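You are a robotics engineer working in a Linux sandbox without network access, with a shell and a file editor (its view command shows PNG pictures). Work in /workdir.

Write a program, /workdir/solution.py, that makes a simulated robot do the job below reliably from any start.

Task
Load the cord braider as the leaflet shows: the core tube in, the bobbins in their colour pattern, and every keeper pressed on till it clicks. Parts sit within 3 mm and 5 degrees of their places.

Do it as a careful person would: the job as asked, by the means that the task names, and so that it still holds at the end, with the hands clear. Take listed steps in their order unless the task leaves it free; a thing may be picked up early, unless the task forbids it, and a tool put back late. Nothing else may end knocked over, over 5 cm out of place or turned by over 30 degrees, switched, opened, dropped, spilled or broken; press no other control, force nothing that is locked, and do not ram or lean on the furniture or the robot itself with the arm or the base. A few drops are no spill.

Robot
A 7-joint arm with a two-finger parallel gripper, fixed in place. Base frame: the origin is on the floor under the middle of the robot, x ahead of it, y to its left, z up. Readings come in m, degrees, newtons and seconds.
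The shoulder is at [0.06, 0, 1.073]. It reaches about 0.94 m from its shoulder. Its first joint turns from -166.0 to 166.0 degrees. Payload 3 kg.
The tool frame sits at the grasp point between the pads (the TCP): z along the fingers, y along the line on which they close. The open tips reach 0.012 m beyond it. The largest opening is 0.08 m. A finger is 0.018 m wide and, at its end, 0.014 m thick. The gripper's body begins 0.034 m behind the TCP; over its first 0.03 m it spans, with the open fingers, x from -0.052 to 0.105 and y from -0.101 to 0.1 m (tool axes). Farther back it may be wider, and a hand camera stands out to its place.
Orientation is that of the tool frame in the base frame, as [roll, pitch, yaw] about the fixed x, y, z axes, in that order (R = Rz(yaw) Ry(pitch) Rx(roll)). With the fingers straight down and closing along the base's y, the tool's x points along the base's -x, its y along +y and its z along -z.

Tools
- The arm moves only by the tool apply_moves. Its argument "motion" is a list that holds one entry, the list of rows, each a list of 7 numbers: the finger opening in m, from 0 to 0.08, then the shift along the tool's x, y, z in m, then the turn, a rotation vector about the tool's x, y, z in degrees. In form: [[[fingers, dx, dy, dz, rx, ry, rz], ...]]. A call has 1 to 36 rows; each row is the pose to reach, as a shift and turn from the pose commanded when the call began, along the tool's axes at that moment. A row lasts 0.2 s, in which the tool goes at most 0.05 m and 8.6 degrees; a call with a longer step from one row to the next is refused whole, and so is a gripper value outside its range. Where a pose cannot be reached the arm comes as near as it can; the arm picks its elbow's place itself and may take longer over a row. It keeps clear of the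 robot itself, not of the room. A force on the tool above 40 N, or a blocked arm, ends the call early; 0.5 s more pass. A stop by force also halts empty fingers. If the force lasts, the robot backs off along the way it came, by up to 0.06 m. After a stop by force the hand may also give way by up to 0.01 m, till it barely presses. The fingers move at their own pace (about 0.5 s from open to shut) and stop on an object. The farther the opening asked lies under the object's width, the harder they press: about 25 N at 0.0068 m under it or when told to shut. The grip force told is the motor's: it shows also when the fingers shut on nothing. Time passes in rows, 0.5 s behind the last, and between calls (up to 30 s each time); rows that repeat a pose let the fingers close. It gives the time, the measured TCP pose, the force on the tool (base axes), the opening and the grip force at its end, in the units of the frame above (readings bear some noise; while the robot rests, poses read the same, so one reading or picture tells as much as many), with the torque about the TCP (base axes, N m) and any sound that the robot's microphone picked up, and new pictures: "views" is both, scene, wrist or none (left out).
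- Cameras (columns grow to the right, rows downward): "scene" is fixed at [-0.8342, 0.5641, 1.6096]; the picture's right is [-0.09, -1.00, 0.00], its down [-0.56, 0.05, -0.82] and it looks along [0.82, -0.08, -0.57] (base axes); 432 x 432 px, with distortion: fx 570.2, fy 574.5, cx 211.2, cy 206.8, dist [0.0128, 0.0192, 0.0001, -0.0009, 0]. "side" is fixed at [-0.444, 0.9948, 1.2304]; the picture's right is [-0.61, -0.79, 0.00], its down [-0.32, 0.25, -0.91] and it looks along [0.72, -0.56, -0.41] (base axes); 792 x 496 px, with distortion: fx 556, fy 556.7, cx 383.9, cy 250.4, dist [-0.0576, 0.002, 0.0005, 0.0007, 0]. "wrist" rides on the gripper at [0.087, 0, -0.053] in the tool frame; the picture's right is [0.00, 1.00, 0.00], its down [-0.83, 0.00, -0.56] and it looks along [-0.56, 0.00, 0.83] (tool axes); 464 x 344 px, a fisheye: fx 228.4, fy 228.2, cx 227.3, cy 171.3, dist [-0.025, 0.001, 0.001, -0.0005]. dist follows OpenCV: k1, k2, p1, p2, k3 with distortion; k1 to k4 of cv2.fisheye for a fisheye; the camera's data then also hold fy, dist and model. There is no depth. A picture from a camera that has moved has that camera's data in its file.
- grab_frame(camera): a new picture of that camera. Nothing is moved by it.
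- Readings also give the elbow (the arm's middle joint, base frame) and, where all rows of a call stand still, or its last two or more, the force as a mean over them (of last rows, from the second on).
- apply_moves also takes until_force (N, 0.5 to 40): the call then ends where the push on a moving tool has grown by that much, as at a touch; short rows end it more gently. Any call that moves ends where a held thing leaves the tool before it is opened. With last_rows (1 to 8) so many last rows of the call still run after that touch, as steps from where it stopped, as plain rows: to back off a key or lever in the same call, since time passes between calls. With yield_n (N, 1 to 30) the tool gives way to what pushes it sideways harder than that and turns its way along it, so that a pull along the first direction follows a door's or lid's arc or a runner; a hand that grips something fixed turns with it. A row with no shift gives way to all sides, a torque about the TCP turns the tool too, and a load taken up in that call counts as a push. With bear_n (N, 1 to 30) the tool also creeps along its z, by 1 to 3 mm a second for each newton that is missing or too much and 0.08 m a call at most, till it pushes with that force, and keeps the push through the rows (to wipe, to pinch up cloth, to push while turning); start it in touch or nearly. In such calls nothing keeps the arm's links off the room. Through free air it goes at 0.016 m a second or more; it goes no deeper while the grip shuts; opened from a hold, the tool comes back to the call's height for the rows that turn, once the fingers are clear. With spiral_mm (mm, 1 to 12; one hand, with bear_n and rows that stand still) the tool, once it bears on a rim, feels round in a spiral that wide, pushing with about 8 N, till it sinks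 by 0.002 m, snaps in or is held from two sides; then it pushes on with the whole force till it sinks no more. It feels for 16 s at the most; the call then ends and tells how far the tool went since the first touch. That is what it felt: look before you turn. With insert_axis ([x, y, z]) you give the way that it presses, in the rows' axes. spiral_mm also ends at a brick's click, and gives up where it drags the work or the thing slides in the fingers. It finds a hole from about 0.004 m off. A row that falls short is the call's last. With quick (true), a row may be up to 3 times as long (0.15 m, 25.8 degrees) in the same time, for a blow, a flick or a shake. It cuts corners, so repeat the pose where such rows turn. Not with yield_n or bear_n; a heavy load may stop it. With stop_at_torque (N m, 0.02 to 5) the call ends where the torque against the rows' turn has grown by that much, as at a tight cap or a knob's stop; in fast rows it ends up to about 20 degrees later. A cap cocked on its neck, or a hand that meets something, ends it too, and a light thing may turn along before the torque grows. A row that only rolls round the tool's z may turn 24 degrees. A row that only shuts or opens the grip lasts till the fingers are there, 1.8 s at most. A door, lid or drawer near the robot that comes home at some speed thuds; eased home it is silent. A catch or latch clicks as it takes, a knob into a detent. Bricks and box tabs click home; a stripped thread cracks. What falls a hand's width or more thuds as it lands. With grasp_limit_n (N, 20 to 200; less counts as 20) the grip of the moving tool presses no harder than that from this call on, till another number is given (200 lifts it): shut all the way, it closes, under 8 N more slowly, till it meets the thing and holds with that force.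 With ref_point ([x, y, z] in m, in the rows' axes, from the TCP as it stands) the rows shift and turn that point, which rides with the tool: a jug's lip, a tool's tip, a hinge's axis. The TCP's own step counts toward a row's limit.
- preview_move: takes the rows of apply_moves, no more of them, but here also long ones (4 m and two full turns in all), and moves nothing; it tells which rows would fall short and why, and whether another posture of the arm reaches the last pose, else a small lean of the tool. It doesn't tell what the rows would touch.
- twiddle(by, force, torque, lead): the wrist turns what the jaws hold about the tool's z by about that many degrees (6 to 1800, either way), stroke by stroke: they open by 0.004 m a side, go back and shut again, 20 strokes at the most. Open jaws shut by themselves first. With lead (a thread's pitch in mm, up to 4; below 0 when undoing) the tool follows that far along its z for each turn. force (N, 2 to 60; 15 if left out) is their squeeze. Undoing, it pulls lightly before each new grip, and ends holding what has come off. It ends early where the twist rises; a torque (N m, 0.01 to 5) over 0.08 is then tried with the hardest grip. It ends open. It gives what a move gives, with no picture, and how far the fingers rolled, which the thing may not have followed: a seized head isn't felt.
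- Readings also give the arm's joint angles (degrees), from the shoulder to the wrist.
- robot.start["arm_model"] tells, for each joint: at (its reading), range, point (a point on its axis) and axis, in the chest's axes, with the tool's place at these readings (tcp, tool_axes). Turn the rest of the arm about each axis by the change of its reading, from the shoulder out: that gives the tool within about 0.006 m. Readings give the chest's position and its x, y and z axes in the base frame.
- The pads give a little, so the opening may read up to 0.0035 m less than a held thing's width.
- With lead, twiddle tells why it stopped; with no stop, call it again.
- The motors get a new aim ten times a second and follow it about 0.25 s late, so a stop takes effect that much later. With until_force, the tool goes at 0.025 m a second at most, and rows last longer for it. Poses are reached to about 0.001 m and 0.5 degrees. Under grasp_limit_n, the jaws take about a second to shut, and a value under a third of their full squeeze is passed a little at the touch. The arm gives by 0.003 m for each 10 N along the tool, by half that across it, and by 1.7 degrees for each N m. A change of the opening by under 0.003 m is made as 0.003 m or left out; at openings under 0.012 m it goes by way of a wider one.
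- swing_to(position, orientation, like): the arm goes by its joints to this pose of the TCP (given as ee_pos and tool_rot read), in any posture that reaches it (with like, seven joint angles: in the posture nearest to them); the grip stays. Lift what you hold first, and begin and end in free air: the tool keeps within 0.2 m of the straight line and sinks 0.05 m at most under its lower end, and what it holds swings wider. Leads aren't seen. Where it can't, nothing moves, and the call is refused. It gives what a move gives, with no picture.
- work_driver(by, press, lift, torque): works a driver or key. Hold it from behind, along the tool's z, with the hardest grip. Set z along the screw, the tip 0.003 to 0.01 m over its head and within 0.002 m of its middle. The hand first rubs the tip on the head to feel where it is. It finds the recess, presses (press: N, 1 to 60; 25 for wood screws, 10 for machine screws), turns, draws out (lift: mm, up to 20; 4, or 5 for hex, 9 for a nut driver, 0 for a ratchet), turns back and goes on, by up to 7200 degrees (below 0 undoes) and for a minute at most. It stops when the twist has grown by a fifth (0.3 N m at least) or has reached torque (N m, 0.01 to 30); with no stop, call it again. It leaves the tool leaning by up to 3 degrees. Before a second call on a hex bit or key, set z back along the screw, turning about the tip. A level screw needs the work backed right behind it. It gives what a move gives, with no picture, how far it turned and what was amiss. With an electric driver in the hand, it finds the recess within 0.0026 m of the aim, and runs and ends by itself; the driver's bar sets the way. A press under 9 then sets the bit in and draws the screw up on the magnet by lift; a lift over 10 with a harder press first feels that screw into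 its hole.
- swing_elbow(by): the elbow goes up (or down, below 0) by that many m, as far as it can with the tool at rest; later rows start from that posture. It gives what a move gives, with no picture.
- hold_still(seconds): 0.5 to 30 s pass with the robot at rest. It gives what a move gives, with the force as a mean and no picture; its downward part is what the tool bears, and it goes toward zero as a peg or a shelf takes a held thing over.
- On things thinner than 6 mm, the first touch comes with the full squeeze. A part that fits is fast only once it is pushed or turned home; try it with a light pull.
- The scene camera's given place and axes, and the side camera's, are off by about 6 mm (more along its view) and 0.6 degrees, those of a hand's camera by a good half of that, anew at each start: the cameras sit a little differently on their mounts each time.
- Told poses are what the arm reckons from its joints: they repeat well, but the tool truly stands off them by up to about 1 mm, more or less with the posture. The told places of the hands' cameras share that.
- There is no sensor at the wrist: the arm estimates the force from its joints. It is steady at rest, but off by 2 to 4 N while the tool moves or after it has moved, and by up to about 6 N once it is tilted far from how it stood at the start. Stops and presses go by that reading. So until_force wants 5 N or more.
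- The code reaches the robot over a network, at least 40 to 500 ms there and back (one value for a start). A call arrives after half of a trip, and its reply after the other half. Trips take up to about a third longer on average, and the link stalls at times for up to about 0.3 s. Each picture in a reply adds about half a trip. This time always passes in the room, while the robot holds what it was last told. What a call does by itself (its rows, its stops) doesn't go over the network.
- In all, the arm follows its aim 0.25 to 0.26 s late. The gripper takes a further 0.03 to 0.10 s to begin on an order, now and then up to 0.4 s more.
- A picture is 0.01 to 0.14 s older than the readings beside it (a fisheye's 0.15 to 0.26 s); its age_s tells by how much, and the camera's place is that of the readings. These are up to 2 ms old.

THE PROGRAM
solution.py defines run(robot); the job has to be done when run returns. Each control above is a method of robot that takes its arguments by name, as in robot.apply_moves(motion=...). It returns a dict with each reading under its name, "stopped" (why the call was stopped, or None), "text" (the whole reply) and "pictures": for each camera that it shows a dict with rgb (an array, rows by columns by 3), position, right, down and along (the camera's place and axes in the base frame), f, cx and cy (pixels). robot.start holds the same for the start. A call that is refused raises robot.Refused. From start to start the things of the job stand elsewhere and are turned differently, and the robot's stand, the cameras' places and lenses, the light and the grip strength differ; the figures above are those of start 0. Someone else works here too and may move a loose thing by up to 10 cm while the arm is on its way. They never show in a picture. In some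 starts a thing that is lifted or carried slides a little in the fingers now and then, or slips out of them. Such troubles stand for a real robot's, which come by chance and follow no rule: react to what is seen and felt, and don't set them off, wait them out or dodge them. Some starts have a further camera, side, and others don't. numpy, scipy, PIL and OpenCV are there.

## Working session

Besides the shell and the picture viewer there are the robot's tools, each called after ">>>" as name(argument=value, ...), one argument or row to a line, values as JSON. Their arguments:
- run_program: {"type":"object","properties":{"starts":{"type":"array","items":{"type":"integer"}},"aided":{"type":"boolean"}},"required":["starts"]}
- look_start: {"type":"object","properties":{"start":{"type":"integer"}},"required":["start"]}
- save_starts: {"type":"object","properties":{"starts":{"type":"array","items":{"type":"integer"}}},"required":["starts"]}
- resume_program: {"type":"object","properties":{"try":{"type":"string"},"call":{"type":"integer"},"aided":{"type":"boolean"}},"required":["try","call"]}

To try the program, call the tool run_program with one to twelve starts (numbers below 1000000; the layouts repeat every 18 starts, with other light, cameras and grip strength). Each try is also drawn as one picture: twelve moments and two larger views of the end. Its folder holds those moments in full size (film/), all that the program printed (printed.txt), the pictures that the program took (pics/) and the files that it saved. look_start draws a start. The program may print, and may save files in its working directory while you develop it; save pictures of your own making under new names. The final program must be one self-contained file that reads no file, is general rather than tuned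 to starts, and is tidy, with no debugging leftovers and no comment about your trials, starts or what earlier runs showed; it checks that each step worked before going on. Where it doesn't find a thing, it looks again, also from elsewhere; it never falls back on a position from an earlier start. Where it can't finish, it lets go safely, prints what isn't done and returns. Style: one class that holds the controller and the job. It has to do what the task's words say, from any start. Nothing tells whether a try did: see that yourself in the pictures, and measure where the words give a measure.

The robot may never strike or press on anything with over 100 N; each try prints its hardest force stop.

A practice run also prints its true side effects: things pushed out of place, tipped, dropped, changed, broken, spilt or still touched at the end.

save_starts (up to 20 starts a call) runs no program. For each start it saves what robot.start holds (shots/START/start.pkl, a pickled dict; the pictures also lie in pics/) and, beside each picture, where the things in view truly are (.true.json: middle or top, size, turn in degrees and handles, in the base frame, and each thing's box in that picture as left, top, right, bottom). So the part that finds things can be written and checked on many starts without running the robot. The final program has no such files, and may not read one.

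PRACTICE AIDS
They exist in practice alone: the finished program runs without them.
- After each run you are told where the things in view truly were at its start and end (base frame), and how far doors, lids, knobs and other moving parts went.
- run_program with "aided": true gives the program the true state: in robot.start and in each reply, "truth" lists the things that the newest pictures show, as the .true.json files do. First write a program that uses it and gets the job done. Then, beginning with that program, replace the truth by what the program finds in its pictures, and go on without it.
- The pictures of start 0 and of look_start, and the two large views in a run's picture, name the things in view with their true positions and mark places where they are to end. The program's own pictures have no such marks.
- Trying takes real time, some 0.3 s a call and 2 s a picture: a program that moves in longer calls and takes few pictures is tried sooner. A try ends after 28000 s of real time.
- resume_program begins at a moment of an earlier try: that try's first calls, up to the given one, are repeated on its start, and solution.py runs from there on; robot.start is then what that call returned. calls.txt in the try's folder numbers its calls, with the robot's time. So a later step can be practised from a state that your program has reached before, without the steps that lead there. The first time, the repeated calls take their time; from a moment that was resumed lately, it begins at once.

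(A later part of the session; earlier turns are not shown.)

```bash
cd /workdir && cat dev/src/d_braider.py dev/src/e_parts.py
```

```text
    # Finding the braider and calibrating the hand's camera on it

    def on_braider(self, local):
        """Base coordinates of points given as north, west and up from the braider's centre."""
        return self.centre + np.asarray(local) @ axes_turned(self.north)

    def spindle(self, index):
        """The foot of a spindle, counted anticlockwise from the north."""
        return self.on_braider(SPINDLE_RINGS[index % 2] * heading(45 * index) + CARRIER_TOP * UP)

    def carriers(self):
        shapes = (column_points(CARRIER_RADIUS, -CARRIER_TOP, 0),
                  column_points(SPINDLE_RADIUS, 0, SPINDLE_TOP - CARRIER_TOP))
        return [self.spindle(index) + shape for index in range(8) for shape in shapes]

    def match_braider(self, cam, around, span, height):
        """The best match of the gears at this height: score, centre and the drive box's side."""
        step = 0.004
        offsets = np.arange(-span, span, step)
        plane = grid(around[0] + offsets, around[1] + offsets, [height])[:, :, 0]
        image = np.log(sample(cam.rgb.min(2), project(cam, plane)) + np.float32(12))
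        turns = np.arange(0, 45, 3)
        scores = np.array([correlate(image, *gear_template(turn, step)) for turn in turns])
        best = np.unravel_index(scores.argmax(), scores.shape)
        centre, sides = plane[best[1:]], turns[best[0]] + 45 * np.arange(8)
        patch = box_points((0.135, -0.03, 0), (0.165, 0.03, 0), 0.004)
        patches = np.array([centre + patch @ axes_turned(side) for side in sides])
        yellow = (labelled(sample(cam.rgb, project(cam, patches))) == YELLOW).mean(1)
        return scores[best], centre, sides[np.argmax(yellow)], max(yellow)

    def above(self, point, height, twist, pitch=0.0, ahead=0.0):
        """A pose at this height over the point, or so far ahead of it along the view."""
        yaw = self.polar(np.array([*point, 0, 0]))[1] + twist
        return np.array([*(point + ahead * heading(yaw))[:2], height, yaw, pitch])

    def braider_guesses(self):
        """Where the fixed cameras suggest that the braider stands, then places all round."""
        height = BENCH_GUESS + GEARS_OVER_BENCH
        for name in ("scene", "side"):
            if name in self.robot.start["pictures"]:
                cam = told_camera(self.robot.start["pictures"][name])
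                score, centre, _, _ = self.match_braider(cam, self.shoulder, 0.85, height)
                if score > 0.4 and 0.3 < np.linalg.norm((centre - self.shoulder)[:2]) < 0.72:
                    yield centre
        bearing = self.polar(self.pose())[1]
        for swing in (0, -25, -50, 25, 50, -75, 75, -100):
            yield np.array([*(self.shoulder + 0.45 * heading(bearing + swing))[:2], height])

    def find_braider(self):
        height = max(self.pose()[2], BENCH_GUESS + 0.3)
        for guess in self.braider_guesses():
            for _ in range(2):
                cam = self.look_from(self.above(guess, height, -60, pitch=-10, ahead=0.03))
                score, centre, north, yellow = max(
                    (self.match_braider(cam, guess, 0.3, guess[2] + dz)
                     for dz in np.arange(-0.045, 0.05, 0.015)), key=lambda match: match[0])
                if score < 0.5:
                    break
                if yellow > 0.4 and np.linalg.norm((centre - guess)[:2]) < 0.08:
                    self.centre, self.north = centre, north
                    return
                guess = centre
        raise RuntimeError("the braider was not found")

    def calibration_shots(self):
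        shots = []
        for twist, over, pitch, ahead in ((-80, 0.20, 0, 0.0), (-55, 0.13, 0, -0.03),
                                          (-25, 0.22, 20, -0.10), (0, 0.16, -20, 0.06),
                                          (30, 0.12, 0, 0.02), (60, 0.22, 0, -0.06),
                                          (90, 0.14, 15, -0.05), (115, 0.20, -15, 0.02),
                                          (140, 0.13, 0, -0.04), (165, 0.20, 0, 0.0)):
            pose = self.above(self.centre, self.centre[2] + over, twist, pitch, ahead)
            shots.append(self.look_from(pose))
        return shots

    def calibrate(self, shots):
        """Fits the braider's pose and the camera's errors to the gears' edges in all shots.

        The unknowns are scaled by how far each may be expected to be off: the braider's place
        and turn, the camera's errors, a bias of all edges, and each shot's own error of pose.
        Tells whether the fit is good.
        """
        spread = np.array([0.02, 0.02, 0.02, 5, *[0.004] * 3, *[0.5] * 3, 2, 2, 2, 0.004, 0.3,
                           *[0.0002] * 3, *[0.03] * 3])
        shared = len(spread) - 6
        start = np.array([*self.centre, self.north])
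        points, ways = gear_rims()
        greys = [cv2.GaussianBlur(np.float32(shot.rgb).mean(2), (0, 0), 0.6) for shot in shots]
        blinds = [self.developed(shot).labels == BLIND for shot in shots]
        x = np.zeros(shared + 6 * len(shots))

        def arrange(shot, scaled):
            values = scaled * spread
            *centre, self.north = start + values[:4]
            self.centre = np.array(centre)
            return adjusted(shot, values[4:14] + np.pad(values[shared:], (0, 4))), values[14]

        for shift, reach, tolerance in ((16, 3, 4), (8, 3, 2), (0, 3, 1), (0, 2, 0.5), (0, 2, 0.5)):
            matrix, vector, misses = np.eye(len(x)), -x.copy(), []
            for number, (shot, grey, blind) in enumerate(zip(shots, greys, blinds)):
                own = np.r_[:shared, shared + 6 * number:shared + 6 * number + 6]
                cam, _ = arrange(shot, x[own])
                rims = self.on_braider(points)
                pixels = project(cam, rims)
                normals = edge_normals(cam, rims, self.on_braider(ways) - self.centre)
                hidden = np.float32(blind | silhouettes(cam, self.carriers(), 2))
                seen = sample(hidden, pixels, outside=1) == 0
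                pixels, normals = pixels[seen], normals[seen]
                shifts = grid(*[np.arange(-shift, shift + 1)] * 2).reshape(-1, 1, 2)
                contrast = (sample(grey, pixels + shifts - normals)
                            - sample(grey, pixels + shifts + normals))
                pixels += shifts[np.clip(contrast, -15, 15).sum(1).argmax()]
                edges, strength = find_edges(grey, pixels, normals, reach)
                sharp = strength > 4

                def model(scaled):
                    cam, bias = arrange(shot, scaled)
                    rims = self.on_braider(points[seen][sharp])
                    return project(cam, rims) + bias * normals[sharp]

                block, pull, miss = edge_equations(model, x[own], edges[sharp], normals[sharp],
                                                   tolerance if not shift else 5 * tolerance)
                gain = (5 if shift else 1) ** 2
                matrix[np.ix_(own, own)] += gain * block
                vector[own] += gain * pull
                misses.append(miss)
            x += np.linalg.solve(matrix, vector)
        arrange(shots[0], np.pad(x[:shared], (0, 6)))
        self.correction = x[4:14] * spread[4:14]
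        self.bench = self.centre[2] - GEARS_OVER_BENCH
        self.floor = self.bench_grid(self.centre, 0.9, MAP_STEP)
        self.floor_seen = np.zeros(self.floor.shape[:2], bool)
        self.note("calibrated", self.centre, self.north, self.correction, np.median(np.abs(np.concatenate(misses))), len(np.concatenate(misses)))
        return np.median(np.abs(np.concatenate(misses))) < 0.6

    def measure_braider(self):
        """Finds the braider and calibrates the camera on it; gives the shots that this took."""
        for _ in range(2):
            self.correction = np.zeros(10)
            self.find_braider()
            shots = self.calibration_shots()
            if self.calibrate(shots):
                return shots
        raise RuntimeError("the braider could not be measured well enough")

    # Keeping track of the bench and the loose parts

    def braider_solids(self):
        body = [column_points(DECK_RADIUS, -GEARS_OVER_BENCH, 0), box_points(*DRIVE_BOX, 0.004)]
        body += [box_points(*lug, 0.005) for lug in LUGS]
        return ([self.on_braider(points) for points in body] + self.carriers()
                + [part_surface(part) for part in self.mounted])

    def learn_colours(self, shots):
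        """Takes the camera's colour cast from the steel gears, and learns the bench's colour."""
        def colour_at(local, hiding):
            points, colours = self.on_braider(local), []
            for cam in (self.developed(shot, hiding) for shot in shots):
                seen = labels_at(cam, points) != BLIND
                colours.append(sample(cam.rgb, project(cam, points))[seen])
            return np.median(np.vstack(colours), 0)

        gears = circle(GEAR_RING, 8)[:, None] + circle(GEAR_RADIUS / 2, 8)
        steel = colour_at(gears.reshape(-1, 3), self.carriers())
        bench = colour_at(circle(0.17, 90) - GEARS_OVER_BENCH * UP, self.braider_solids())
        self.white_balance = np.float32(steel.mean() / steel)
        self.bench_chroma = chroma(bench * self.white_balance)

    def bench_grid(self, around, span, step):
        offsets = np.arange(-span, span, step)
        return grid(around[0] + offsets, around[1] + offsets, [self.bench])[:, :, 0]

    def open_bench(self):
        """The map's cells where the bench was seen or is only hidden by something small."""
        seen = self.floor_seen | (np.linalg.norm(self.floor - self.centre, axis=2) < 0.17)
        return cv2.morphologyEx(np.uint8(seen), cv2.MORPH_CLOSE, disc(0.04 / MAP_STEP))

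    def map_value(self, layer, points):
        cells = (points[..., :2] - self.floor[0, 0, :2]) / MAP_STEP
        return sample(np.float32(layer), cells[..., ::-1])

    def standing_guesses(self, cam, floor):
        """Places where a part's colour fills its upper and lower end, with the bench all round."""
        layers = {height: labels_at(cam, floor + height * UP)
                  for height in {0} | {shape.length for shape in KINDS.values()}}
        for kind, shape in KINDS.items():
            cells = shape.radius / SEARCH_STEP
            core, ring = disc(cells - 0.5), disc(cells + 3) - np.pad(disc(cells + 1), 2)
            filled = around = 0
            for layer in (layers[0], layers[shape.length]):
                own, bench = np.float32(np.isin(layer, shape.labels)), np.float32(layer == BENCH)
                filled += cv2.filter2D(own - bench, -1, core / core.sum() / 2)
                around += cv2.filter2D(bench, -1, ring / ring.sum() / 2)
            score = cv2.GaussianBlur(filled + around, (0, 0), 0.5)
            peaks = score == cv2.dilate(score, core)
            for foot in floor[peaks & (filled > 0.25) & (around > 0.2)]:
                yield kind, foot + shape.length / 2 * UP, [UP]

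    def patch_guesses(self, cam, floor, explained):
        """Patches of a part's colour and size that are not yet explained, standing or lying."""
        rest = Record(**vars(cam))
        solids = [part_points(part.kind, part.middle, part.axis) for part in explained]
        rest.labels = np.where(silhouettes(cam, solids, 2), BLIND, cam.labels)
        for kind, shape in KINDS.items():
            if kind != "holder":
                layer = floor + shape.radius * UP
                own = np.float32(np.isin(labels_at(rest, layer), shape.labels))
                fine, coarse = (cv2.GaussianBlur(own, (0, 0), blur * shape.length / SEARCH_STEP)
                                for blur in (0.25, 0.6))
                peaks = fine - coarse == cv2.dilate(fine - coarse, disc(shape.radius / SEARCH_STEP))
                for middle in layer[peaks & (fine - coarse > 0.1)]:
                    sight = cam.eye - middle
                    yield kind, middle + sight / sight[2] * (shape.length / 2 - shape.radius), [UP]
                    if np.linalg.norm(sight) < 0.36 + 2 * shape.length:
                        yield kind, middle, heading(np.arange(0, 180, 15))

    def sighting(self, cam, kind, middle, axes):
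        """A part fitted near this place, from the likeliest of these axes, or None."""
        if (self.behind_sheet(middle) or self.map_value(cam.open_bench, middle[None])[0] < 0.5
                or labels_at(cam, middle) == BLIND or np.linalg.norm(middle - cam.eye) > 0.55):
            return None

        def overlap(axis):
            inside, outside = (labels_at(cam, outline(cam, part_points(kind, middle, axis, by))[0])
                               for by in (0.002, -0.002))
            return share(inside, *KINDS[kind].labels) + share(outside, BENCH)

        lying = posture(axes[0]) == LYING
        fits = [fit_outline(cam, kind, middle, axis, 0.01 * np.eye(3)[:2], [20 * UP] * int(lying),
                            (6, 4, 2, 2) if lying else (3, 2, 2))
                for axis in sorted(axes, key=overlap)[-3:] if overlap(axis) > 0.6]
        fits = [fit for fit in fits if self.believable(cam, fit)]
        return max(fits, key=lambda fit: fit.merit, default=None)

    def believable(self, cam, part):
        """Whether a fitted outline lies on edges, with the part's colour in it, bench outside."""
        shape = KINDS[part.kind]
        if GREY in shape.labels:
            core, around = (np.median(sample(cam.brightness, project(cam, outline(
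                cam, part_points(part.kind, part.middle, part.axis, shrink))[0])))
                for shrink in (0.004, -0.008))
            if (core > 0.95 * around) != (part.kind == "white"):
                return False
        if part.kind == "holder" and share(part.inside, WOOD) < 0.25:
            return False
        seen, support, colour, bench = EVIDENCE.get(part.kind, EVIDENCE["any"])
        return (part.seen > seen and part.support > support and share(part.outside, BENCH) > bench
                and share(part.inside, *shape.labels) > colour)

    def detect(self, cam):
        """The parts on the bench in this picture; of rival readings of a patch, the best counts."""
        cam.open_bench = self.open_bench()
        floor = self.bench_grid(cam.place, 1.3 * (cam.eye[2] - self.bench), SEARCH_STEP)
        rivals = []

        def consider(guess, known_range=None):
            part = self.sighting(cam, *guess)
            if part:
                part.merit += 0.3 * part.range * abs(part.axis[2])
                if known_range:
                    part.merit += max(0.25 * (known_range < 0.8 * part.range), 1 - part.seen)
                rivals.append(part)

        for part in self.parts:
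            consider((part.kind, part.middle, [part.axis]), part.range)
        for guess in self.standing_guesses(cam, floor):
            consider(guess)
        for holder in [part for part in rivals if part.kind == "holder"]:
            rise = (KINDS["tube"].length - KINDS["holder"].length) / 2
            tube = fit_outline(cam, "tube", holder.middle + rise * UP, UP, 0.0003 * np.eye(3)[:2])
            if tube.seen > 0.55 and tube.support > 0.35 and share(tube.inside, YELLOW) > 0.4:
                tube.merit = holder.merit + 1
                rivals.append(tube)
        for guess in self.patch_guesses(cam, floor, [part for part in rivals if part.merit > 0.95]):
            consider(guess)
        found, claimed = [], np.zeros(cam.labels.shape, bool)
        for part in sorted(rivals, key=lambda part: -part.merit):
            patch = silhouettes(cam, [part_points(part.kind, part.middle, part.axis)])
            if (claimed & patch).sum() < 0.6 * patch.sum():
                claimed |= patch
                found.append(part)
        return found

    def tell_ends(self, cam, part):
        """Turns a keeper's axis to its closed end, if the picture shows an end well enough."""
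        part.ends_known = part.kind != "keeper"
        sight = (cam.eye - part.middle) / part.range
        facing = part.axis * np.sign(part.axis @ sight)
        if part.kind == "keeper" and part.range < 0.26 and facing @ sight > 0.42:
            end = part.middle + KINDS["keeper"].length / 2 * facing
            ring = circle(1, 16) @ axes_along(facing)
            hole, rim = (sample(cam.brightness, project(cam, end + radius * ring))
                         for radius in (0.002, 0.007))
            part.axis = -facing if hole.min() < 0.65 * np.median(rim) else facing
            part.ends_known = True

    def observe(self, shot=None):
        """Brings the map and the list of loose parts up to date with a picture."""
        hiding = self.braider_solids()
        if self.held:
            hiding.append(part_points(self.held.kind, *self.held_in_room(), shrink=-0.002))
        cam = self.developed(shot or self.snapshot(), hiding)
        self.floor_seen |= labels_at(cam, self.floor) == BENCH
        for part in self.parts:
            core = part_points(part.kind, part.middle, part.axis, KINDS[part.kind].radius / 2)
            part.in_view, part.gone = False, (labels_at(cam, core) == BENCH).mean() > 0.5
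        self.parts = [part for part in self.parts if not part.gone]
        for new in self.detect(cam):
            self.tell_ends(cam, new)
            self.remember(new)
        present = [part for part in self.parts if part.in_view and part.kind != "holder"]
        for part in without(self.parts, present + self.known("holder")):
            part.gone = any(np.linalg.norm((part.middle - other.middle)[:2]) < 0.8 * (
                KINDS[part.kind].radius + KINDS[other.kind].radius) for other in present)
        self.parts = [part for part in self.parts if not part.gone]
        return cam

    def remember(self, new):
        """Files a sighting; it replaces a farther or an outdated one of the same part."""
        shape = KINDS[new.kind]
        for part in self.known(new.kind):
            gap, likeness = np.linalg.norm(part.middle - new.middle), part.axis @ new.axis
            if gap < shape.radius / 2 and abs(likeness) < 0.9 and new.seen < min(0.85, part.seen):
                return  # a half-hidden outline does not show that a part has toppled
            if gap < max(1.6 * shape.radius, shape.length / 2):
                changed = gap > 0.002 + 0.012 * (new.range + part.range) or abs(likeness) < 0.9
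                if not changed and (new.kind != "keeper" or not new.ends_known):
                    new.axis, new.ends_known = new.axis * np.sign(likeness), part.ends_known
                if changed or new.range < part.range + 0.03 or new.ends_known > part.ends_known:
                    vars(part).update(vars(new))
                part.in_view = True
                return
        self.parts.append(Record(**vars(new), in_view=True, gone=False, failed=[]))

    def known(self, kind):
        return [part for part in self.parts if part.kind == kind]

    def trusted(self, kind):
        return [part for part in self.known(kind) if len(part.failed) < 3]

    def look_over(self, place, height, twist):
        """Looks down from this height over the gears at a place, or from as near as it can."""
        radius, bearing, *_ = self.polar(np.array([*place, 0, 0]))
        self.grip = OPEN
        for pull in (0, 0.06):
            if self.travel(self.from_polar(np.clip(radius, 0.33, 0.70) - pull, bearing,
                                           self.centre[2] + height, np.clip(twist, -80, 170), -10)):
                self.observe()
                return

    def search(self, enough, count=None):
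        """Looks down from here, then from so many places round about, until enough() holds."""
        here = self.pose()[:3]
        places = self.floor[::16, ::16][self.open_bench()[::16, ::16] > 0]
        places = places[np.linalg.norm((places - self.shoulder)[:, :2], axis=1) < 0.85]
        places = [here, *places[np.argsort(np.linalg.norm(places - here, axis=1))][:count]]
        twist = self.polar(self.pose())[3]
        views = ((0.18, twist), (0.13, twist + 150 * np.sign(TWISTS.mean() - twist)))
        for first in range(0, len(places), 4):
            for view in views:
                for place in places[first:first + 4]:
                    if enough():
                        return True
                    self.note("search", place, view)
                    self.look_over(place, *view)
        return bool(enough())
```

```bash
cd /workdir && cat dev/src/f_leaflet.py dev/src/g_plan.py
```

```text
    # Reading the leaflet

    def leaflet_foot(self, cam, side):
        """The sheet whose straight foot hides the bench on this side of the braider, or None."""
        step = 0.0025
        local = grid(np.arange(0.15, 0.46, step), np.arange(-0.4, 0.4, 2 * step))
        floor = self.centre + local @ [heading(side), heading(side + 90)] - GEARS_OVER_BENCH * UP
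        labels = labels_at(cam, floor)
        depth = int(0.06 / step)
        beyond = np.lib.stride_tricks.sliding_window_view(labels[1:], depth, axis=0)
        starts = (labels[:-depth] == BENCH) & (beyond != BENCH).all(2) & (beyond[..., 0] == GREY)
        points = floor[:-depth][starts & (starts.cumsum(0) == 1)]
        if len(points) < 30:
            return None
        lines = [np.abs(depths[:, None] - depths) < 0.003
                 for depths in heading(side + np.arange(-30, 30.1, 0.5)) @ points.T]
        points = points[max(np.vstack(lines), key=np.sum)]
        right = np.linalg.svd(points - points.mean(0))[2][0]
        right *= np.sign(right @ heading(side - 90))
        along = (points - points.mean(0)) @ right
        if len(points) < 30 or not 0.7 < np.ptp(along) / SHEET_WIDTH < 1.1:
            return None
        back, lean = np.cross(UP, right), np.radians(SHEET_LEAN)
        return Record(corner=points.mean(0) + along.max() * right, back=back,
                      axes=np.array([right, np.cos(lean) * UP + np.sin(lean) * back]))

    def find_leaflet(self):
        for side in self.north + np.array([0, 20, -20, 60, -60, 100, -100]):
            twist = np.clip(self.polar(np.array([*self.centre, side, 0]))[3], *TWISTS[[0, -1]])
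            shot = self.look_from(self.above(self.centre, self.centre[2] + 0.2, twist, 8))
            self.sheet = self.leaflet_foot(self.developed(shot, self.braider_solids()), side)
            if self.sheet:
                return shot
        raise RuntimeError("the leaflet was not found")

    def sheet_points(self):
        """Points on the leaflet's face and on the ends of the stand behind it."""
        sheet = self.sheet
        face = box_points((-SHEET_WIDTH, 0, 0), (0, SHEET_HEIGHT, 0), 0.01)[::2, :2] @ sheet.axes
        ends = [x * sheet.axes[0] + up * sheet.axes[1] + depth * sheet.back
                for x in (-SHEET_WIDTH, 0) for up in np.arange(0, SHEET_HEIGHT, 0.015)
                for depth in np.arange(0, 0.8 * (SHEET_HEIGHT - up), 0.015)]
        return sheet.corner + np.vstack([face, ends])

    def behind_sheet(self, points, margin=0.0):
        along, back = ((points - self.sheet.corner) @ way
                       for way in (self.sheet.axes[0], self.sheet.back))
        return (along > -SHEET_WIDTH - margin) & (along < margin) & (back > -margin)

    def plan_view_colours(self, cam):
        """The bobbin colours of the printed plan view, from its top anticlockwise, or None."""
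        step = 0.001
        local = grid(np.arange(-0.25, 0.08, step), np.arange(-0.01, 0.14, step))
        paper = self.sheet.corner + local @ self.sheet.axes
        image = np.log(sample(cam.brightness, project(cam, paper)) + np.float32(12))
        scales = np.arange(0.31, 0.39, 0.01)
        scores = np.array([correlate(image, *plan_template(scale, step)) for scale in scales])
        best = np.unravel_index(scores.argmax(), scores.shape)

        def printed(points):
            flat = scales[best[0]] * points[:, [1, 0]] * [-1, 1]
            return sample(cam.rgb, project(cam, paper[best[1:]] + flat @ self.sheet.axes))

        box = printed(box_points((0.135, -0.025, 0), (0.16, 0.025, 0), 0.005))
        if scores[best] < 0.75 or (labelled(box) == YELLOW).mean() < 0.6:
            return None
        paper_white = np.median(printed(circle(0.145, 8) @ axes_turned(22.5)), 0)
        colours = []
        for index in range(8):
            ring = printed(SPINDLE_RINGS[index % 2] * heading(45 * index) + circle(0.014, 24))
            red, yellow = np.median(chroma(ring * paper_white.mean() / paper_white), 0)
            colours.append("gold" if yellow > max(0.045, 0.6 * red) else
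                           "red" if red > 0.08 else "white")
        self.sheet.corner += (local[best[1:]][0] - PLAN_VIEW[0]) * self.sheet.axes[0]
        return colours

    def read_pattern(self):
        """Reads the plan view from several places until two readings agree."""
        readings = []
        facing = direction(self.sheet.back)
        for distance, pitch, turn in ((0.17, 30, 0), (0.19, 22, -15), (0.19, 22, 15), (0.22, 30, 0),
                                      (0.22, 15, -25), (0.26, 25, 25), (0.26, 15, 0)):
            slope = np.radians(pitch + 24)
            sight = np.sin(slope) * heading(facing + turn) - np.cos(slope) * UP
            eye = self.sheet.corner + PLAN_VIEW @ self.sheet.axes - distance * sight
            place = eye - tool_axes(facing + turn, pitch) @ CAMERA_PLACE
            if self.travel(np.array([*place, facing + turn, pitch])):
                colours = self.plan_view_colours(self.observe())
                if colours and colours in readings:
                    return colours
                readings.append(colours)
        raise RuntimeError("the leaflet's pattern could not be read")

    # Planning round obstacles

    def wall_points(self):
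        """Tall columns wherever the bench gives way, on its far sides, to something unknown."""
        unknown = np.uint8((self.open_bench() == 0) & ~self.behind_sheet(self.floor, 0.02))
        unknown = cv2.morphologyEx(unknown, cv2.MORPH_OPEN, disc(0.04 / MAP_STEP))
        feet = self.floor[unknown > cv2.erode(unknown, disc(1))]
        inward = unit((self.shoulder - feet)[:, :2])
        steps = feet[:, None, :2] + np.arange(0.02, 0.2, 0.02)[:, None] * inward[:, None]
        feet = feet[self.map_value(self.floor_seen, steps).mean(1) > 0.3]
        return (feet[:, None] + np.arange(0, 0.45, 0.025)[:, None] * UP).reshape(-1, 3)

    def obstacles(self, ignoring=()):
        loose = [part_surface(part) for part in without(self.parts, ignoring)]
        fixed = [self.wall_points(), self.sheet_points(), *self.braider_solids()]
        return cKDTree(np.vstack(fixed + loose))

    def clearance(self, pose, boxes, obstacles):
        """How far the wrist and these boxes on the tool stay off things; negative out of reach."""
        place, tool = pose[:3], tool_axes(*pose[3:])
        flange = place - WRIST_BEHIND * tool[:, 2]
        hinge = unit(np.cross(tool[:, 2], (self.shoulder - flange) * [1, 1, 0]))
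        wrist = flange + WRIST_ASIDE * np.cross(hinge, tool[:, 2])
        forearm = self.shoulder - wrist
        if np.linalg.norm(forearm) > WRIST_REACH:
            return -1
        balls = wrist + np.array([-0.07 * hinge, 0 * hinge, 0.07 * hinge, 0.12 * forearm])
        room = min(place[2] + lowest(boxes[FINGER_BOXES:], tool) - self.bench,
                   min(*obstacles.query(balls)[0], *balls[:, 2] - self.bench) - WRIST_RADIUS)
        if room < 0:
            return room
        x, y, z = local = np.float32(tool.T @ obstacles.data.T - (place @ tool)[:, None])
        near = local[:, (np.abs(x) < 0.14) & (np.abs(y) < 0.13) & (np.abs(z + 0.1) < 0.2)]
        low, high = np.float32(boxes).transpose(1, 0, 2)[..., None]
        beyond = np.maximum(np.maximum(low - near, near - high), 0)
        return min(room, np.sqrt((beyond ** 2).sum(1).min(initial=1)))

    def ways_to(self, goal):
        """Routes up, across and down to the goal that keep clear, the lowest first."""
        start, obstacles = self.pose(), self.obstacles()
        boxes = hand_boxes(max(self.grip, self.reading["opening"]))
        if self.held:
            shape = part_points(self.held.kind, self.held.middle, self.held.axis)
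            boxes = np.vstack([boxes, [[shape.min(0), shape.max(0)]]])
        hanging = KINDS[self.held.kind].length if self.held else FINGER_TIP
        least = max(start[2], goal[2], self.bench + KINDS["tube"].length + TRAVEL_ROOM + hanging)
        for height in least + np.arange(0, 0.2, 0.025):
            first, last = raised(start, height - start[2]), raised(goal, height - goal[2])
            drawn_in = [self.from_polar(min(radius, 0.5), *rest)
                        for radius, *rest in map(self.polar, (first, last))]
            for across in ([first, last], [first, *drawn_in, last]):
                if all(self.clearance(pose, boxes, obstacles) > TRAVEL_ROOM
                       for pose in self.route(across)):
                    yield [*across, goal]

    def travel(self, goal, *then):
        """Goes round everything known to the goal, if the arm can go on from there as well."""
        self.mend_posture()
        for _, stops in zip(range(3), self.ways_to(goal)):
            if self.reachable([*stops, *then]):
                return self.move(*stops)
        return False

    def strain(self, poses):
        """Costs for poses that twist the wrist far, or leave it too little bend to steer with."""
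        radius, _, height, twist, pitch = self.polar(poses.T)
        outward, sideways, _ = pitch * heading(twist).T
        bend = 110 * radius + 130 * (height - self.shoulder[2]) - 1.6 * outward
        off_middle = np.abs(twist - TWISTS.mean())
        costs = (1e-6 * off_middle + 0.001 * (off_middle > 115)
                 + 0.0001 * np.maximum(0, 0.6 * np.abs(sideways) - bend))
        return np.where(off_middle < np.ptp(TWISTS) / 2 + 1, costs, np.inf)

    def best_pose(self, poses, openings, costs, failed, ignoring=()):
        """The pose that is best for its cost, room, strain and earlier failures, or None."""
        costs = costs + self.strain(poses) + 0.005 * sum(alike(poses, pose) for pose in failed)
        openings = np.broadcast_to(openings, len(poses))
        usable = np.flatnonzero(np.isfinite(costs) & (openings <= OPEN))
        best, obstacles = None, self.obstacles(ignoring)
        for i in usable[np.argsort(costs[usable])]:
            if best and best.cost <= costs[i]:
                break
            room = self.clearance(poses[i], hand_boxes(openings[i]), obstacles)
            cost = costs[i] + max(0, ROOM_WANTED - room) + 0.02 * max(0, 0.025 - room)
            if room > ROOM_NEEDED and (not best or cost < best.cost):
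                best = Record(index=i, pose=poses[i], opening=openings[i], room=room, cost=cost)
        return best

    def go_above(self, poses, opening, costs, height, failed):
        """Brings the hand this high over the best pose that the arm reaches; gives that pose."""
        carrying = bool(self.held)
        costs = costs + 2e-6 * np.abs(self.polar(poses.T)[3] - self.polar(self.pose())[3])
        for _ in range(8):
            best = self.best_pose(poses, opening, costs, failed)
            if not best or self.holding() != carrying:
                break
            if self.travel(raised(best.pose, height), best.pose):
                self.note("above", best.pose, best.room, len(failed))
                return best.pose
            failed.append(best.pose)
        return None

    def all_twists(self, place, pitch=0.0, offset=np.zeros(3)):
        """The poses at this pitch that bring a point, given in tool axes, to the place."""
        poses = np.array([self.above(place, place[2], twist, pitch) for twist in TWISTS])
        poses[:, :3] -= tool_axes(poses[:, 3], poses[:, 4]) @ offset
        return poses

    def best_grasp(self, part, ignoring=()):
        """The best way to take a part, or None.

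        A part that does not stand upright is taken with the hand tipped far over its top end,
        so that tipping the hand the other way stands it up. Where there is no room for that, it
        is taken in any way, to be laid down where there is.
        """
        shape, lie = KINDS[part.kind], posture(part.axis)
        yaws = self.all_twists(part.middle)[:, 3]
        if lie == LYING:
            turns = np.add.outer([0, 90, 180, 270], [0, -12, 12, -24, 24])
            yaws = direction(part.axis) + turns.ravel()
        yaw, pitch, gap, shift = grid(yaws, np.arange(-50, 51, 5), (0.012, 0.007),
                                      range(len(GRIP_SHIFTS))).reshape(-1, 4).T
        ahead, aside, up = GRIP_SHIFTS[shift.astype(int)].T
        along, across = heading(yaw) @ part.axis, heading(yaw + 90) @ part.axis
        by_ends, skew = np.abs(across) > 0.7, np.minimum(np.abs(along), np.abs(across))
        widths = np.where(by_ends, shape.length, 2 * shape.radius)
        openings = (widths + FINGER_WIDTH * skew) / np.sqrt(1 - skew ** 2) + gap + 2 * np.abs(aside)
        places = part.middle + (ahead * heading(yaw).T + aside * heading(yaw + 90).T).T
        places[:, 2] += up
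        turning = ((pitch <= -45) | (pitch >= 25)) & (shift == 0) & part.ends_known
        if lie == LYING:
            under_hand = -np.sign(pitch * along) * ~by_ends
            places += np.outer(under_hand, part.axis) * min(0.4 * shape.length, shape.grip_height)
            turning &= (skew < 0.1) & (under_hand > 0 if part.kind == "keeper" else ~by_ends)
        else:
            places += shape.grip_height * UP
        tips = lowest(hand_boxes(OPEN)[:FINGER_BOXES], tool_axes(yaw, pitch))
        places[:, 2] = np.maximum(places[:, 2], self.bench + TIP_ROOM - tips)
        poses = np.column_stack([places, yaw, pitch])
        costs = 0.0001 * np.abs(pitch) + 0.001 * (pitch != 0) + 0.001 * by_ends + 0.01 * skew
        if lie != UPRIGHT:
            costs = np.where(turning, 0.0005 * (pitch > -50) + 0.0015 * (pitch > 0), costs + 0.005)
        costs += 0.0015 * (gap < 0.01) + 0.4 * (np.abs(ahead) + np.abs(aside))
        costs -= 0.0004 * alike(poses, self.pose(), 4)
        costs[(up > 0) & ((ahead * pitch >= 0) | (np.abs(ahead) > 0.7 * shape.radius))] = np.inf
        grasp = self.best_pose(poses, openings, costs, part.failed, [part, *ignoring])
        if grasp:
            i = grasp.index
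            grasp.width, grasp.by_ends, grasp.turning = widths[i], by_ends[i], turning[i]
            grasp.exact = lie == UPRIGHT and aside[i] == up[i] == 0
        return grasp

    def free_spots(self):
        """Places on the open bench within easy reach, with costs for little room and a long way."""
        radius = np.linalg.norm((self.floor - self.shoulder)[..., :2], axis=2)
        inland = cv2.erode(self.open_bench(), disc(0.07 / MAP_STEP)) > 0
        spots = self.floor[::2, ::2][(inland & (radius > 0.38) & (radius < 0.7))[::2, ::2]]
        room = cKDTree(self.obstacles().data[:, :2]).query(spots[:, :2])[0]
        way = np.linalg.norm(spots - self.held.origin[:3], axis=1)
        costs = 0.05 * np.maximum(0, 0.13 - room) + 0.003 * way + 0.01 * (way < 0.06)
        chosen = []
        for i in np.argsort(costs):
            if room[i] > 0.04 and all(np.linalg.norm(spots[i] - spots[j]) > 0.05 for j in chosen):
                chosen.append(i)
        return [(spots[i], costs[i]) for i in chosen[:10]]

    def restings(self):
        """Pitches at which the held part can be let go on the bench, its height then, and costs."""
        held, shape = self.held, KINDS[self.held.kind]
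        found = []
        for pitch in np.arange(-70.0, 51, 5):
            tool = tool_axes(0.0, pitch)
            rise = np.clip(tool[2] @ held.axis, -1, 1)
            angle = np.degrees(np.arccos(rise if held.kind == "keeper" else abs(rise)))
            lie = round(angle / 90)
            slant = abs(angle - 90 * lie)
            foot = (part_points(held.kind, held.middle, held.axis) @ tool[2]).min()
            drop = max(0, foot - lowest(hand_boxes(OPEN), tool) + TIP_ROOM)
            if slant <= shape.steady and drop < 0.004:
                cost = 0.05 * lie + 0.0008 * slant + drop + 0.00002 * abs(pitch)
                found.append((pitch, tool[2] @ held.middle - foot + drop, cost))
        return found
```

```bash
cd /workdir && cat dev/src/h_hand.py dev/src/z_job.py
```

```text
    # Handling one part

    def held_in_room(self):
        place, axes = self.tool()
        return place + axes @ self.held.middle, axes @ self.held.axis

    def holding(self):
        """Whether a part is still between the jaws."""
        if self.held and self.reading["opening"] < 0.6 * self.held.width:
            self.note("lost", self.held.kind, self.pose(), self.reading["stopped"])
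            self.held = None
        return bool(self.held)

    def sits_true(self):
        """Whether a picture shows the held part as it was taken; if it has slid, notes where to."""
        held, cam = self.held, self.developed(self.snapshot())
        (middle, axis), (x, y, z) = self.held_in_room(), cam.tool.T
        fit = max((fit_outline(cam, held.kind, middle + slide * x, axis,
                               [0.002 * x, 0.0005 * y, 0.0004 * z], [4 * y])
                   for slide in np.arange(-0.012, 0.013, 0.002)), key=lambda fit: fit.merit)
        foot_slide = (fit.middle - middle - KINDS[held.kind].length / 2 * (fit.axis - axis)) @ x
        self.note("sits", held.kind, fit.merit, foot_slide)
        if fit.merit > 0.5 and abs(foot_slide) > 0.0025:
            held.middle, held.axis = (fit.middle - cam.place) @ cam.tool, fit.axis @ cam.tool
        return fit.merit > 0.5 and abs(foot_slide) <= 0.0025

    def lower_to(self, pose):
        """Comes down to a pose, the last stretch slowly; tells whether nothing was in the way."""
        return (self.move(raised(pose, 0.008), until_force=TOUCH)
                and self.nudge(pose[:3] - self.pose()[:3], rows=5, until_force=TOUCH))

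    def take(self, pose, opening, *widths):
        """Shuts the jaws at a pose right below; gives which of these widths they hold, or None."""
        self.grip = opening
        self.move(raised(pose, self.pose()[2] - pose[2]))
        if not self.lower_to(pose):
            self.note("in the way", (self.pose() - pose)[:3], self.reading["stopped"])
            return None
        self.set_grip(0)
        self.note("took", widths, self.reading["opening"], (self.pose() - pose)[:3])
        for width in widths:
            if -0.003 < self.reading["opening"] - width < 0.0025:
                return width
        self.set_grip(opening)
        return None

    def look_down_at(self, part):
        """Takes a picture with the camera right over a part, where nothing can hide it."""
        self.grip = OPEN
        poses = self.all_twists(np.array([*part.middle[:2], self.bench + 0.235]), -15, CAMERA_PLACE)
        part.in_view = False
        if self.go_above(poses, OPEN, 0, 0, []) is not None:
            self.observe()
        self.note("looked down", part.kind, part.middle, part.axis, part.in_view, part.seen, part.gone)
        return part.in_view

    def look_closely(self, part):
        """Brings the hand over a part till fresh pictures bear out the grasp; gives it, or None."""
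        looked = from_above = False
        for _ in range(8):
            grasp = self.best_grasp(part)
            if not grasp:
                break
            self.note("grasp", part.kind, part.middle, part.axis, part.ends_known, grasp.pose[3:], grasp.opening, grasp.room, grasp.cost, grasp.turning and posture(part.axis) > 0, looked)
            if looked and alike(grasp.pose, self.pose(), 12, 0.012):
                return grasp
            self.grip, looked = grasp.opening, False
            view = raised(grasp.pose, max(0.055, self.bench + 0.1 - grasp.pose[2]))
            if self.travel(view, grasp.pose):
                self.observe()
                looked = from_above or (part.in_view and part.seen > 0.85)
                if not looked and not part.gone:
                    from_above = self.look_down_at(part)
                if part.gone or not (looked or from_above):
                    part.failed.append(grasp.pose)
                    self.note("unconfirmed", part.gone)
                    break
            else:
                self.note("unreachable")
                part.failed.append(grasp.pose)
        return None

    def pick(self, part):
        """Takes a part off the bench; tells whether it is held."""
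        grasp, shape = self.look_closely(part), KINDS[part.kind]
        if not grasp:
            return False
        view = self.pose()
        width = self.take(grasp.pose, grasp.opening, grasp.width, 2 * shape.radius, shape.length)
        if width:
            place, axes = self.tool()
            axis = unit(part.axis @ axes * ([0, 1, 0] if grasp.by_ends else [1, 0, 1]))
            self.held = Record(kind=part.kind, middle=(part.middle - place) @ axes * [1, 0, 1],
                               axis=axis, width=width, origin=grasp.pose,
                               exact=grasp.exact and width == grasp.width)
            self.parts = without(self.parts, [part])
        else:
            part.failed.append(grasp.pose)
            part.range = 1.0
        self.move(raised(grasp.pose, view[2] - grasp.pose[2]))
        return self.holding()

    def let_go(self, rise):
        self.set_grip(min(OPEN, self.held.width + RELEASE_GAP))
        self.held = None
        self.move(raised(self.pose(), rise))

    def put_down(self):
        """Sets the held part on a free spot, upright if it can, or else back where it was."""
        held, failed = self.held, []
        poses, costs = [held.origin[None]], [[0.2]]
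        for spot, spot_cost in self.free_spots():
            for pitch, height, cost in self.restings():
                poses.append(self.all_twists(spot + height * UP, pitch, held.middle))
                costs.append([spot_cost + cost] * len(TWISTS))
        for _ in range(3):
            pose = self.go_above(np.vstack(poses), min(OPEN, held.width + RELEASE_GAP),
                                 np.concatenate(costs), 0.075, failed)
            if pose is not None:
                self.lower_to(pose)
                if self.holding() and self.pose()[2] < pose[2] + 0.008:
                    self.note("put down", held.kind, *self.held_in_room(), self.pose() - pose, self.reading["stopped"])
                    self.let_go(0.08)
                    self.observe()
                    return
                failed.append(pose)
                self.move(raised(pose, 0.075))
            if not self.holding():
                return
        raise RuntimeError(f"no place was found to put down a {KINDS[held.kind].name}")

    def enter(self, pose, depth):
        """Eases the held part into the mouth that lies this far over a pose, feeling round."""
        for shift in np.vstack([np.zeros(3), circle(0.0015, 4)]):
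            hover = raised(pose, depth + HOVER) + [*shift, 0, 0]
            self.settle(hover)
            free = self.nudge(-(HOVER + 0.006) * UP, rows=10)
            self.note("enter", free, (self.pose() - raised(hover, -HOVER - 0.006))[:3], self.force())
            if not self.holding():
                break
            if free and self.pose()[2] < pose[2] + depth - 0.003:
                return True
            self.move(hover)
        return False

    def insert(self, seat):
        """Sets the held part on its spindle or in the bush; tells whether it is felt there."""
        held, depth = self.held, seat.depth - seat.drop
        pitch = np.degrees(np.arctan2(-held.axis[0], -held.axis[2]))
        poses = self.all_twists(seat.middle + seat.drop * UP, pitch, held.middle)
        pose = self.go_above(poses, held.width + RELEASE_GAP, 0, depth + HOVER, seat.failed)
        if pose is not None and self.sits_true() and self.enter(pose, depth):
            self.move(pose, until_force=1.5 * TOUCH)
            self.note("seat", (self.pose() - pose)[:3], self.force())
            if self.holding() and self.pose()[2] < pose[2] + min(0.009, 0.7 * depth):
                return True
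        if self.holding():
            seat.failed += [] if pose is None else [pose]
            return False
        for pose in poses[alike(poses, self.pose(), 3, 0.01)][:1]:
            self.move(raised(pose, depth + HOVER))
            if self.take(pose, held.width + RELEASE_GAP, held.width):
                self.held = held
        return self.holding()

    def press(self, seat):
        """Presses a keeper with the shut fingertips, step by step; tells whether it has clicked."""
        self.grip = 0
        top = seat.middle + (KINDS["keeper"].length / 2 + FINGER_TIP) * UP
        pose = self.go_above(self.all_twists(top + 0.008 * UP), 0, 0, 0.015, [])
        if pose is not None and self.settle(pose):
            self.nudge(np.zeros(3))
            rest = self.force()
            self.nudge(-0.009 * UP, rows=8)
            for _ in range(12):
                clicked = self.clicks > seat.clicks
                give_way = 0.00008 * (self.force() - rest) * [1, 1, 0]
                if not self.nudge(give_way - 0.002 * UP, rows=2) or clicked:
                    break
            self.note("press", self.clicks - seat.clicks, _, self.force() - rest, self.pose()[:3] - top, self.reading["stopped"])
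            self.nudge(0.03 * UP, rows=3)
        return self.clicks > seat.clicks

    # The job

    def seat(self, kind, index=None):
        """Where a part belongs, how deep it goes on or in, and how far above that it is let go."""
        if kind == "tube":
            foot, depth, drop = self.centre + BUSH_FLOOR * UP, BUSH_TOP - BUSH_FLOOR, 0.004
        elif kind == "keeper":
            foot = self.spindle(index) + (SPINDLE_TOP - CARRIER_TOP - KEEPER_DEPTH) * UP
            depth, drop = KEEPER_DEPTH, 0.002
        else:
            foot, depth, drop = self.spindle(index), SPINDLE_TOP - CARRIER_TOP, 0.001
        where = "in the bush" if index is None else f"on the {COMPASS[index]} spindle"
        return Record(kind=kind, middle=foot + KINDS[kind].length / 2 * UP, axis=UP, depth=depth,
                      drop=drop, name=f"{KINDS[kind].name} {where}", failed=[], done=False)

    def all_found(self):
        """Whether a loose part is known for each empty seat."""
        kinds = [seat.kind for seat in without(self.seats, self.mounted)]
        return all(len(self.trusted(kind)) >= kinds.count(kind) for kind in kinds)

    def choose(self, kind):
        """The part to take next: the handiest of this kind, else one in its way, or None."""
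        parts = self.trusted(kind) or self.known(kind)
        best, least = None, np.inf
        for part in nearest_first(parts, self.centre):
            grasp = self.best_grasp(part)
            if grasp and grasp.cost + 0.003 * len(part.failed) < least:
                best, least = part, grasp.cost + 0.003 * len(part.failed)
            if least < 0.001:
                break
        if best:
            return best
        for part in parts:
            if not self.look_down_at(part):
                part.failed.append(self.pose())
            others = [other for other in without(self.parts, [part, *self.known("holder")])
                      if np.linalg.norm(other.middle - part.middle) < 0.15]
            if self.best_grasp(part):
                return part
            if others and self.best_grasp(part, others):
                return next(filter(self.best_grasp, nearest_first(others, part.middle)), None)
        return None

    def fetch(self, kind):
        """Tries for a part of this kind; tells whether one is now held upright and true."""
        part = self.choose(kind)
        if part and self.pick(part):
            if part.kind == kind and self.held.exact:
                return True
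            self.put_down()
        return False

    def mount(self, seat):
        """Puts a part into its seat, looking for whatever goes astray on the way."""
        vain_searches = 0
        for _ in range(ATTEMPTS):
            if vain_searches < 2:
                vain_searches += not self.search(lambda: self.trusted(seat.kind))
            elif not self.known(seat.kind):
                raise RuntimeError(f"no {KINDS[seat.kind].name} was found")
            seat.clicks = self.clicks
            if self.fetch(seat.kind) and self.insert(seat):
                self.let_go(0.03 if seat.kind == "keeper" else 0.07)
                self.mounted.append(seat)
                seat.done = seat.kind != "keeper" or any(self.press(seat) for _ in range(3))
                return
            if self.holding():
                self.put_down()
            self.search(self.all_found, 1)
        raise RuntimeError(f"the {seat.name} could not be put in place")

    def shut_in(self, keeper):
        """Whether a keeper would be hard to take from beside the loaded braider, and is not yet."""
        movable = without(self.parts, self.known("holder"))
        self.mounted = self.seats
        later = self.best_grasp(keeper, movable)
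        self.mounted = []
        if later and later.cost < 0.005:
            return False
        now = self.best_grasp(keeper)
        self.note("shut in?", keeper.middle, later and (later.cost, later.pose[3:]), now and (now.cost, now.pose[3:]))
        return bool(now) and (not later or now.cost < later.cost - 0.0015)

    def free_keepers(self):
        """Moves those keepers into the open that the bobbins would shut in."""
        for _ in range(6):
            keeper = next(filter(self.shut_in, self.known("keeper")), None)
            if not keeper:
                return
            if self.pick(keeper):
                self.put_down()
            self.search(self.all_found, 1)

    def survey(self):
        """Finds the braider, reads the leaflet, lists the seats in its order, finds the parts."""
        shots = self.measure_braider()
        self.learn_colours(shots)
        for shot in shots + [self.find_leaflet()]:
            self.observe(shot)
        pattern = self.read_pattern()
        rare_first = sorted(range(8), key=lambda index: pattern.count(pattern[index]) > 2)
        self.seats = [self.seat("tube"), *[self.seat(pattern[i], i) for i in rare_first],
                      *[self.seat("keeper", i) for i in range(8)]]
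        for north, west, yaw in LOOKOUTS:
            place = self.on_braider([north, west, 0])
            self.look_over(place, 0.22, self.polar(np.array([*place, self.north + yaw, 0]))[3])
        self.note("parts", pattern, {kind: len(self.known(kind)) for kind in KINDS})
        self.search(self.all_found)

    def withdraw(self):
        """Sets down what is still held and takes the open hand clear of everything."""
        if self.holding():
            self.lower_to(raised(self.pose(), self.bench - self.pose()[2]))
            self.let_go(0.07)
        if self.seats:
            self.move(raised(self.pose(), max(0, self.centre[2] + 0.16 - self.pose()[2])))
        self.set_grip(OPEN)

    def run(self):
        try:
            self.survey()
            self.free_keepers()
            for seat in self.seats:
                self.mount(seat)
        except Exception as reason:
            self.note("stopped", __import__("traceback").format_exc())
            print(f"Stopped: {reason}.")
        self.withdraw()
        left = [seat.name for seat in self.seats if not seat.done] if self.seats else ["everything"]
        print(f"Not done: {', '.join(left)}." if left else "The braider is loaded.")


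def run(robot):
    BraiderLoader(robot).run()
```

```bash
cd /workdir && ls && ls dev && cat dev/lg.py dev/summ.py dev/resume.py dev/t26.py dev/wrap.py dev/build.sh dev/ed.py
```

```text
__pycache__
dev
pics
runs
shots
solution.py
start0
a.png
b.png
b1.py
ba.pkl
ba.py
base.py
braiders.pkl
build.sh
cam.py
core.py
core_v1.py
data13.pkl
det.txt
ed.py
events.py
exp1.py
findb.py
held.pkl
job_016_start30_247.pkl
lg.py
m_scene_0.png
m_scene_1.png
m_side_0.png
m_side_1.png
m_side_2.png
m_wrist_0.png
m_wrist_1.png
map.py
mkdata.py
mkshots.py
mont.py
plan0.py
resume.py
sheet.py
shots.pkl
slides.py
slips.py
src
src_018
src_v1
state_016_start30_242.pkl
state_018_start40_56.pkl
state_021_start53_595.pkl
summ.py
t1.py
t10.py
t11.py
t12.py
t13.py
t14.py
t15.py
t16.py
t17.py
t18.py
t19.py
t2.py
t20.py
t21.py
t22.py
t23.py
t24.py
t25.py
t26.py
t3.py
t4.py
t5.py
t6.py
t7.py
t8.py
t9.py
tcrop.py
tdet.py
tr.py
v1.py
v2.py
v3.py
v4.py
v5.py
v6.py
wrap.py
x.py
x_swing.py
import sys; sys.path.insert(0,'/workdir/dev')
import pickle, glob, numpy as np, cv2
np.set_printoptions(suppress=True, linewidth=200)
def log(d): return pickle.load(open(f'/workdir/runs/{d}/log.pkl','rb'))
def frames(L): return [(i,o['pictures']['wrist']['rgb']) for i,(n,k,o) in enumerate(L) if n!='start' and 'wrist' in (o.get('pictures') or {})]
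def sheet(ims,cols=4,path='/workdir/dev/a.png',gamma=0.75,names=None):
    out=[]
    for i,im in enumerate(ims):
        im=(255*(im/255.)**gamma).astype(np.uint8)[:,:,::-1].copy()
        if names: cv2.putText(im,str(names[i]),(3,16),0,0.55,(0,255,255),2)
        out.append(im)
    while len(out)%cols: out.append(out[0]*0)
    cv2.imwrite(path,np.vstack([np.hstack(out[i:i+cols]) for i in range(0,len(out),cols)]))
class Done(BaseException): pass
class Replay:
    class Refused(Exception): pass
    def __init__(s,L,stop=None): s.L=L; s.i=1; s.start=L[0][2]; s.stop=stop or len(L)
    def calls(s): return s.i
    def __getattr__(s,name):
        def call(**kw):
            if s.i>=s.stop: raise Done()
            n,k,o=s.L[s.i]
            if n!=name: raise Done(f'diverged at {s.i}: {n} vs {name}')
            s.i+=1
            if 'refused' in o: raise s.Refused(o['refused'])
            return o
        return call
def job(d):
    from core import BraiderLoader
    BraiderLoader.note=lambda *a:None
    j=BraiderLoader(type('R',(),{'start':d['start']})); vars(j).update(d['job']); return j
KN={'red bobbin':'red','gold bobbin':'gold','white bobbin':'white','brass core tube':'tube','bobbin keeper':'keeper'}
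# one line per start of a run + the notable notes
import sys,glob,re,os
run=sys.argv[1]; pat=sys.argv[2] if len(sys.argv)>2 else 'lost|flipped|search|unconfirmed|unreachable|in the way|put down|shut in|looked down|enter False|stopped'
for d in sorted(glob.glob(f'/workdir/runs/{run}_start*'),key=lambda d:int(d.split('start')[-1])):
    N=open(d+'/notes.txt').read().split('\n'); out=[]
    for l in N:
        m=re.match(r'(\d+) +('+pat+r')\b ?(\w*)',l)
        if m:
            k=m.group(2)+(' '+m.group(3) if m.group(2) in('lost','put down','looked down') else '')
            if out and out[-1][1]==k: out[-1][2]+=1
            else: out.append([m.group(1),k,1])
    print(os.path.basename(d),'; '.join(f'{i} {k}'+(f' x{n}' if n>1 else '') for i,k,n in out)[:700])
    S=[(l.split()[0],float(l.split()[3]),float(l.split()[4])) for l in N if re.match(r'\d+ sits',l)]
    bad=[s for s in S if s[1]<0.58 or abs(s[2])>0.002]
    if bad: print('     sits',bad)
# python3 dev/resume.py RUN CALL [body.py]: builds a solution.py that carries on with the job state of that moment
import sys; sys.path.insert(0,'/workdir/dev')
from lg import *
import importlib.util, base64, zlib, os, subprocess
d,call=sys.argv[1],int(sys.argv[2]); cache=f'/workdir/dev/state_{d}_{call}.pkl'
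if not os.path.exists(cache):
    spec=importlib.util.spec_from_file_location('old',f'/workdir/runs/{d}/solution.py'); old=importlib.util.module_from_spec(spec); spec.loader.exec_module(old)
    old.BraiderLoader.note=lambda *a:None
    r=Replay(log(d),call+1); j=old.BraiderLoader(r)
    try: j.run()
    except Done as e: print('replayed to',r.i-1,e)
    s=dict(vars(j)); del s['robot']; s['reading']={k:v for k,v in s['reading'].items() if k not in('pictures','truth')}
    pickle.dump(s,open(cache,'wb'))
blob=base64.b64encode(zlib.compress(open(cache,'rb').read())).decode()
body=open(sys.argv[3]).read() if len(sys.argv)>3 else '    j.run()\n'
open('/workdir/dev/x.py','w').write(f'''

def _run(robot):
    import base64, zlib
    j = object.__new__(BraiderLoader)
    vars(j).update(_pickle.loads(zlib.decompress(base64.b64decode("{blob}"))))
    j.robot = robot
    j.survey = j.free_keepers = lambda: None
    j.mount = lambda seat, m=j.mount: None if any(seat is s for s in j.mounted) else m(seat)
'''+body)
subprocess.run(['sh','/workdir/dev/build.sh','dev','dev/x.py'])
# map of the job state at a call: python3 t26.py RUN CALL
from lg import *
import core as C, sys, os, subprocess
d,call=sys.argv[1],int(sys.argv[2]); f=f'state_{d}_{call}.pkl'
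if not os.path.exists(f): subprocess.run(['python3','resume.py',d,str(call)])
C.BraiderLoader.note=lambda *a:None
j=object.__new__(C.BraiderLoader); vars(j).update(pickle.load(open(f,'rb')))
if __name__=='__main__':
    im=np.zeros((*j.floor_seen.shape,3),np.uint8); im[j.open_bench()>0]=(60,90,60); im[j.floor_seen]=(90,160,90)
    S=4; im=cv2.resize(im,None,fx=S,fy=S,interpolation=cv2.INTER_NEAREST)
    px=lambda p:tuple(np.round(((np.array(p)[:2]-j.floor[0,0,:2])/C.MAP_STEP+.5)*S).astype(int)[::-1].tolist())
    for p in j.wall_points(): cv2.circle(im,px(p),1,(0,0,255),-1)
    for p in j.sheet_points(): cv2.circle(im,px(p),1,(255,255,255),-1)
    for p in j.parts: cv2.circle(im,px(p.middle),5,(0,255,255),1)
    cv2.circle(im,px(j.centre),int(13*S),(255,200,0),1); cv2.circle(im,px(j.shoulder),8,(255,0,255),-1)
    L=log(d)
    for i in range(call-3,call+4):
        if 'ee_pos' in L[i][2]: cv2.circle(im,px(L[i][2]['ee_pos']),4,(255,128,0),-1); cv2.circle(im,px(L[i][2]['elbow']),4,(255,128,255),1)
    cv2.imwrite('a.png',im[::-1,::-1])


# ---- development logging ----
import pickle as _pickle, traceback as _tb, time as _time
_run = run


def _note(self, *items):
    with open("notes.txt", "a") as f:
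        print(getattr(self.robot, "calls", lambda: 0)(), *[np.round(x, 4) if isinstance(x, (float, np.ndarray)) else x for x in items], file=f)


BraiderLoader.note = _note


class _Log:
    def __init__(s, robot):
        s.r = robot; s.Refused = robot.Refused; s.start = robot.start; s.log = [('start', {}, dict(robot.start))]

    def calls(s):
        return len(s.log)

    def __getattr__(s, name):
        def call(**kw):
            try:
                o = getattr(s.r, name)(**kw)
            except s.Refused as e:
                s.log.append((name, kw, {'refused': str(e)})); raise
            s.log.append((name, kw, dict(o)))
            return o
        return call


def run(robot):
    np.set_printoptions(suppress=True, linewidth=200)
    w = _Log(robot)
    try:
        _run(w)
    except Exception:
        print(_tb.format_exc())
    finally:
        print('cpu', round(_time.process_time(), 1), 'calls', len(w.log))
        _pickle.dump(w.log, open('log.pkl', 'wb'))
#!/bin/sh
cd /workdir
cat dev/src/*.py > dev/core.py
if [ "$1" = final ]; then grep -v 'self\.note(' dev/core.py > solution.py; else cat dev/core.py dev/wrap.py $2 > solution.py; fi
python3 -m py_compile solution.py && wc -l dev/core.py
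def sub(f,a,b,n=1):
    f='/workdir/dev/'+f
    s=open(f).read(); assert a in s,(f,a); open(f,'w').write(s.replace(a,b) if n==0 else s.replace(a,b,n))
def between(f,a,b,new):
    f='/workdir/dev/'+f
    s=open(f).read(); i=s.index(a); j=s.index(b,i) if b else len(s); open(f,'w').write(s[:i]+new+s[j:])
```

```bash
cd /workdir && ls -d tries/* 2>/dev/null | tail -20; ls -d */ | head -30
```

```text
__pycache__/
dev/
pics/
runs/
shots/
start0/
```

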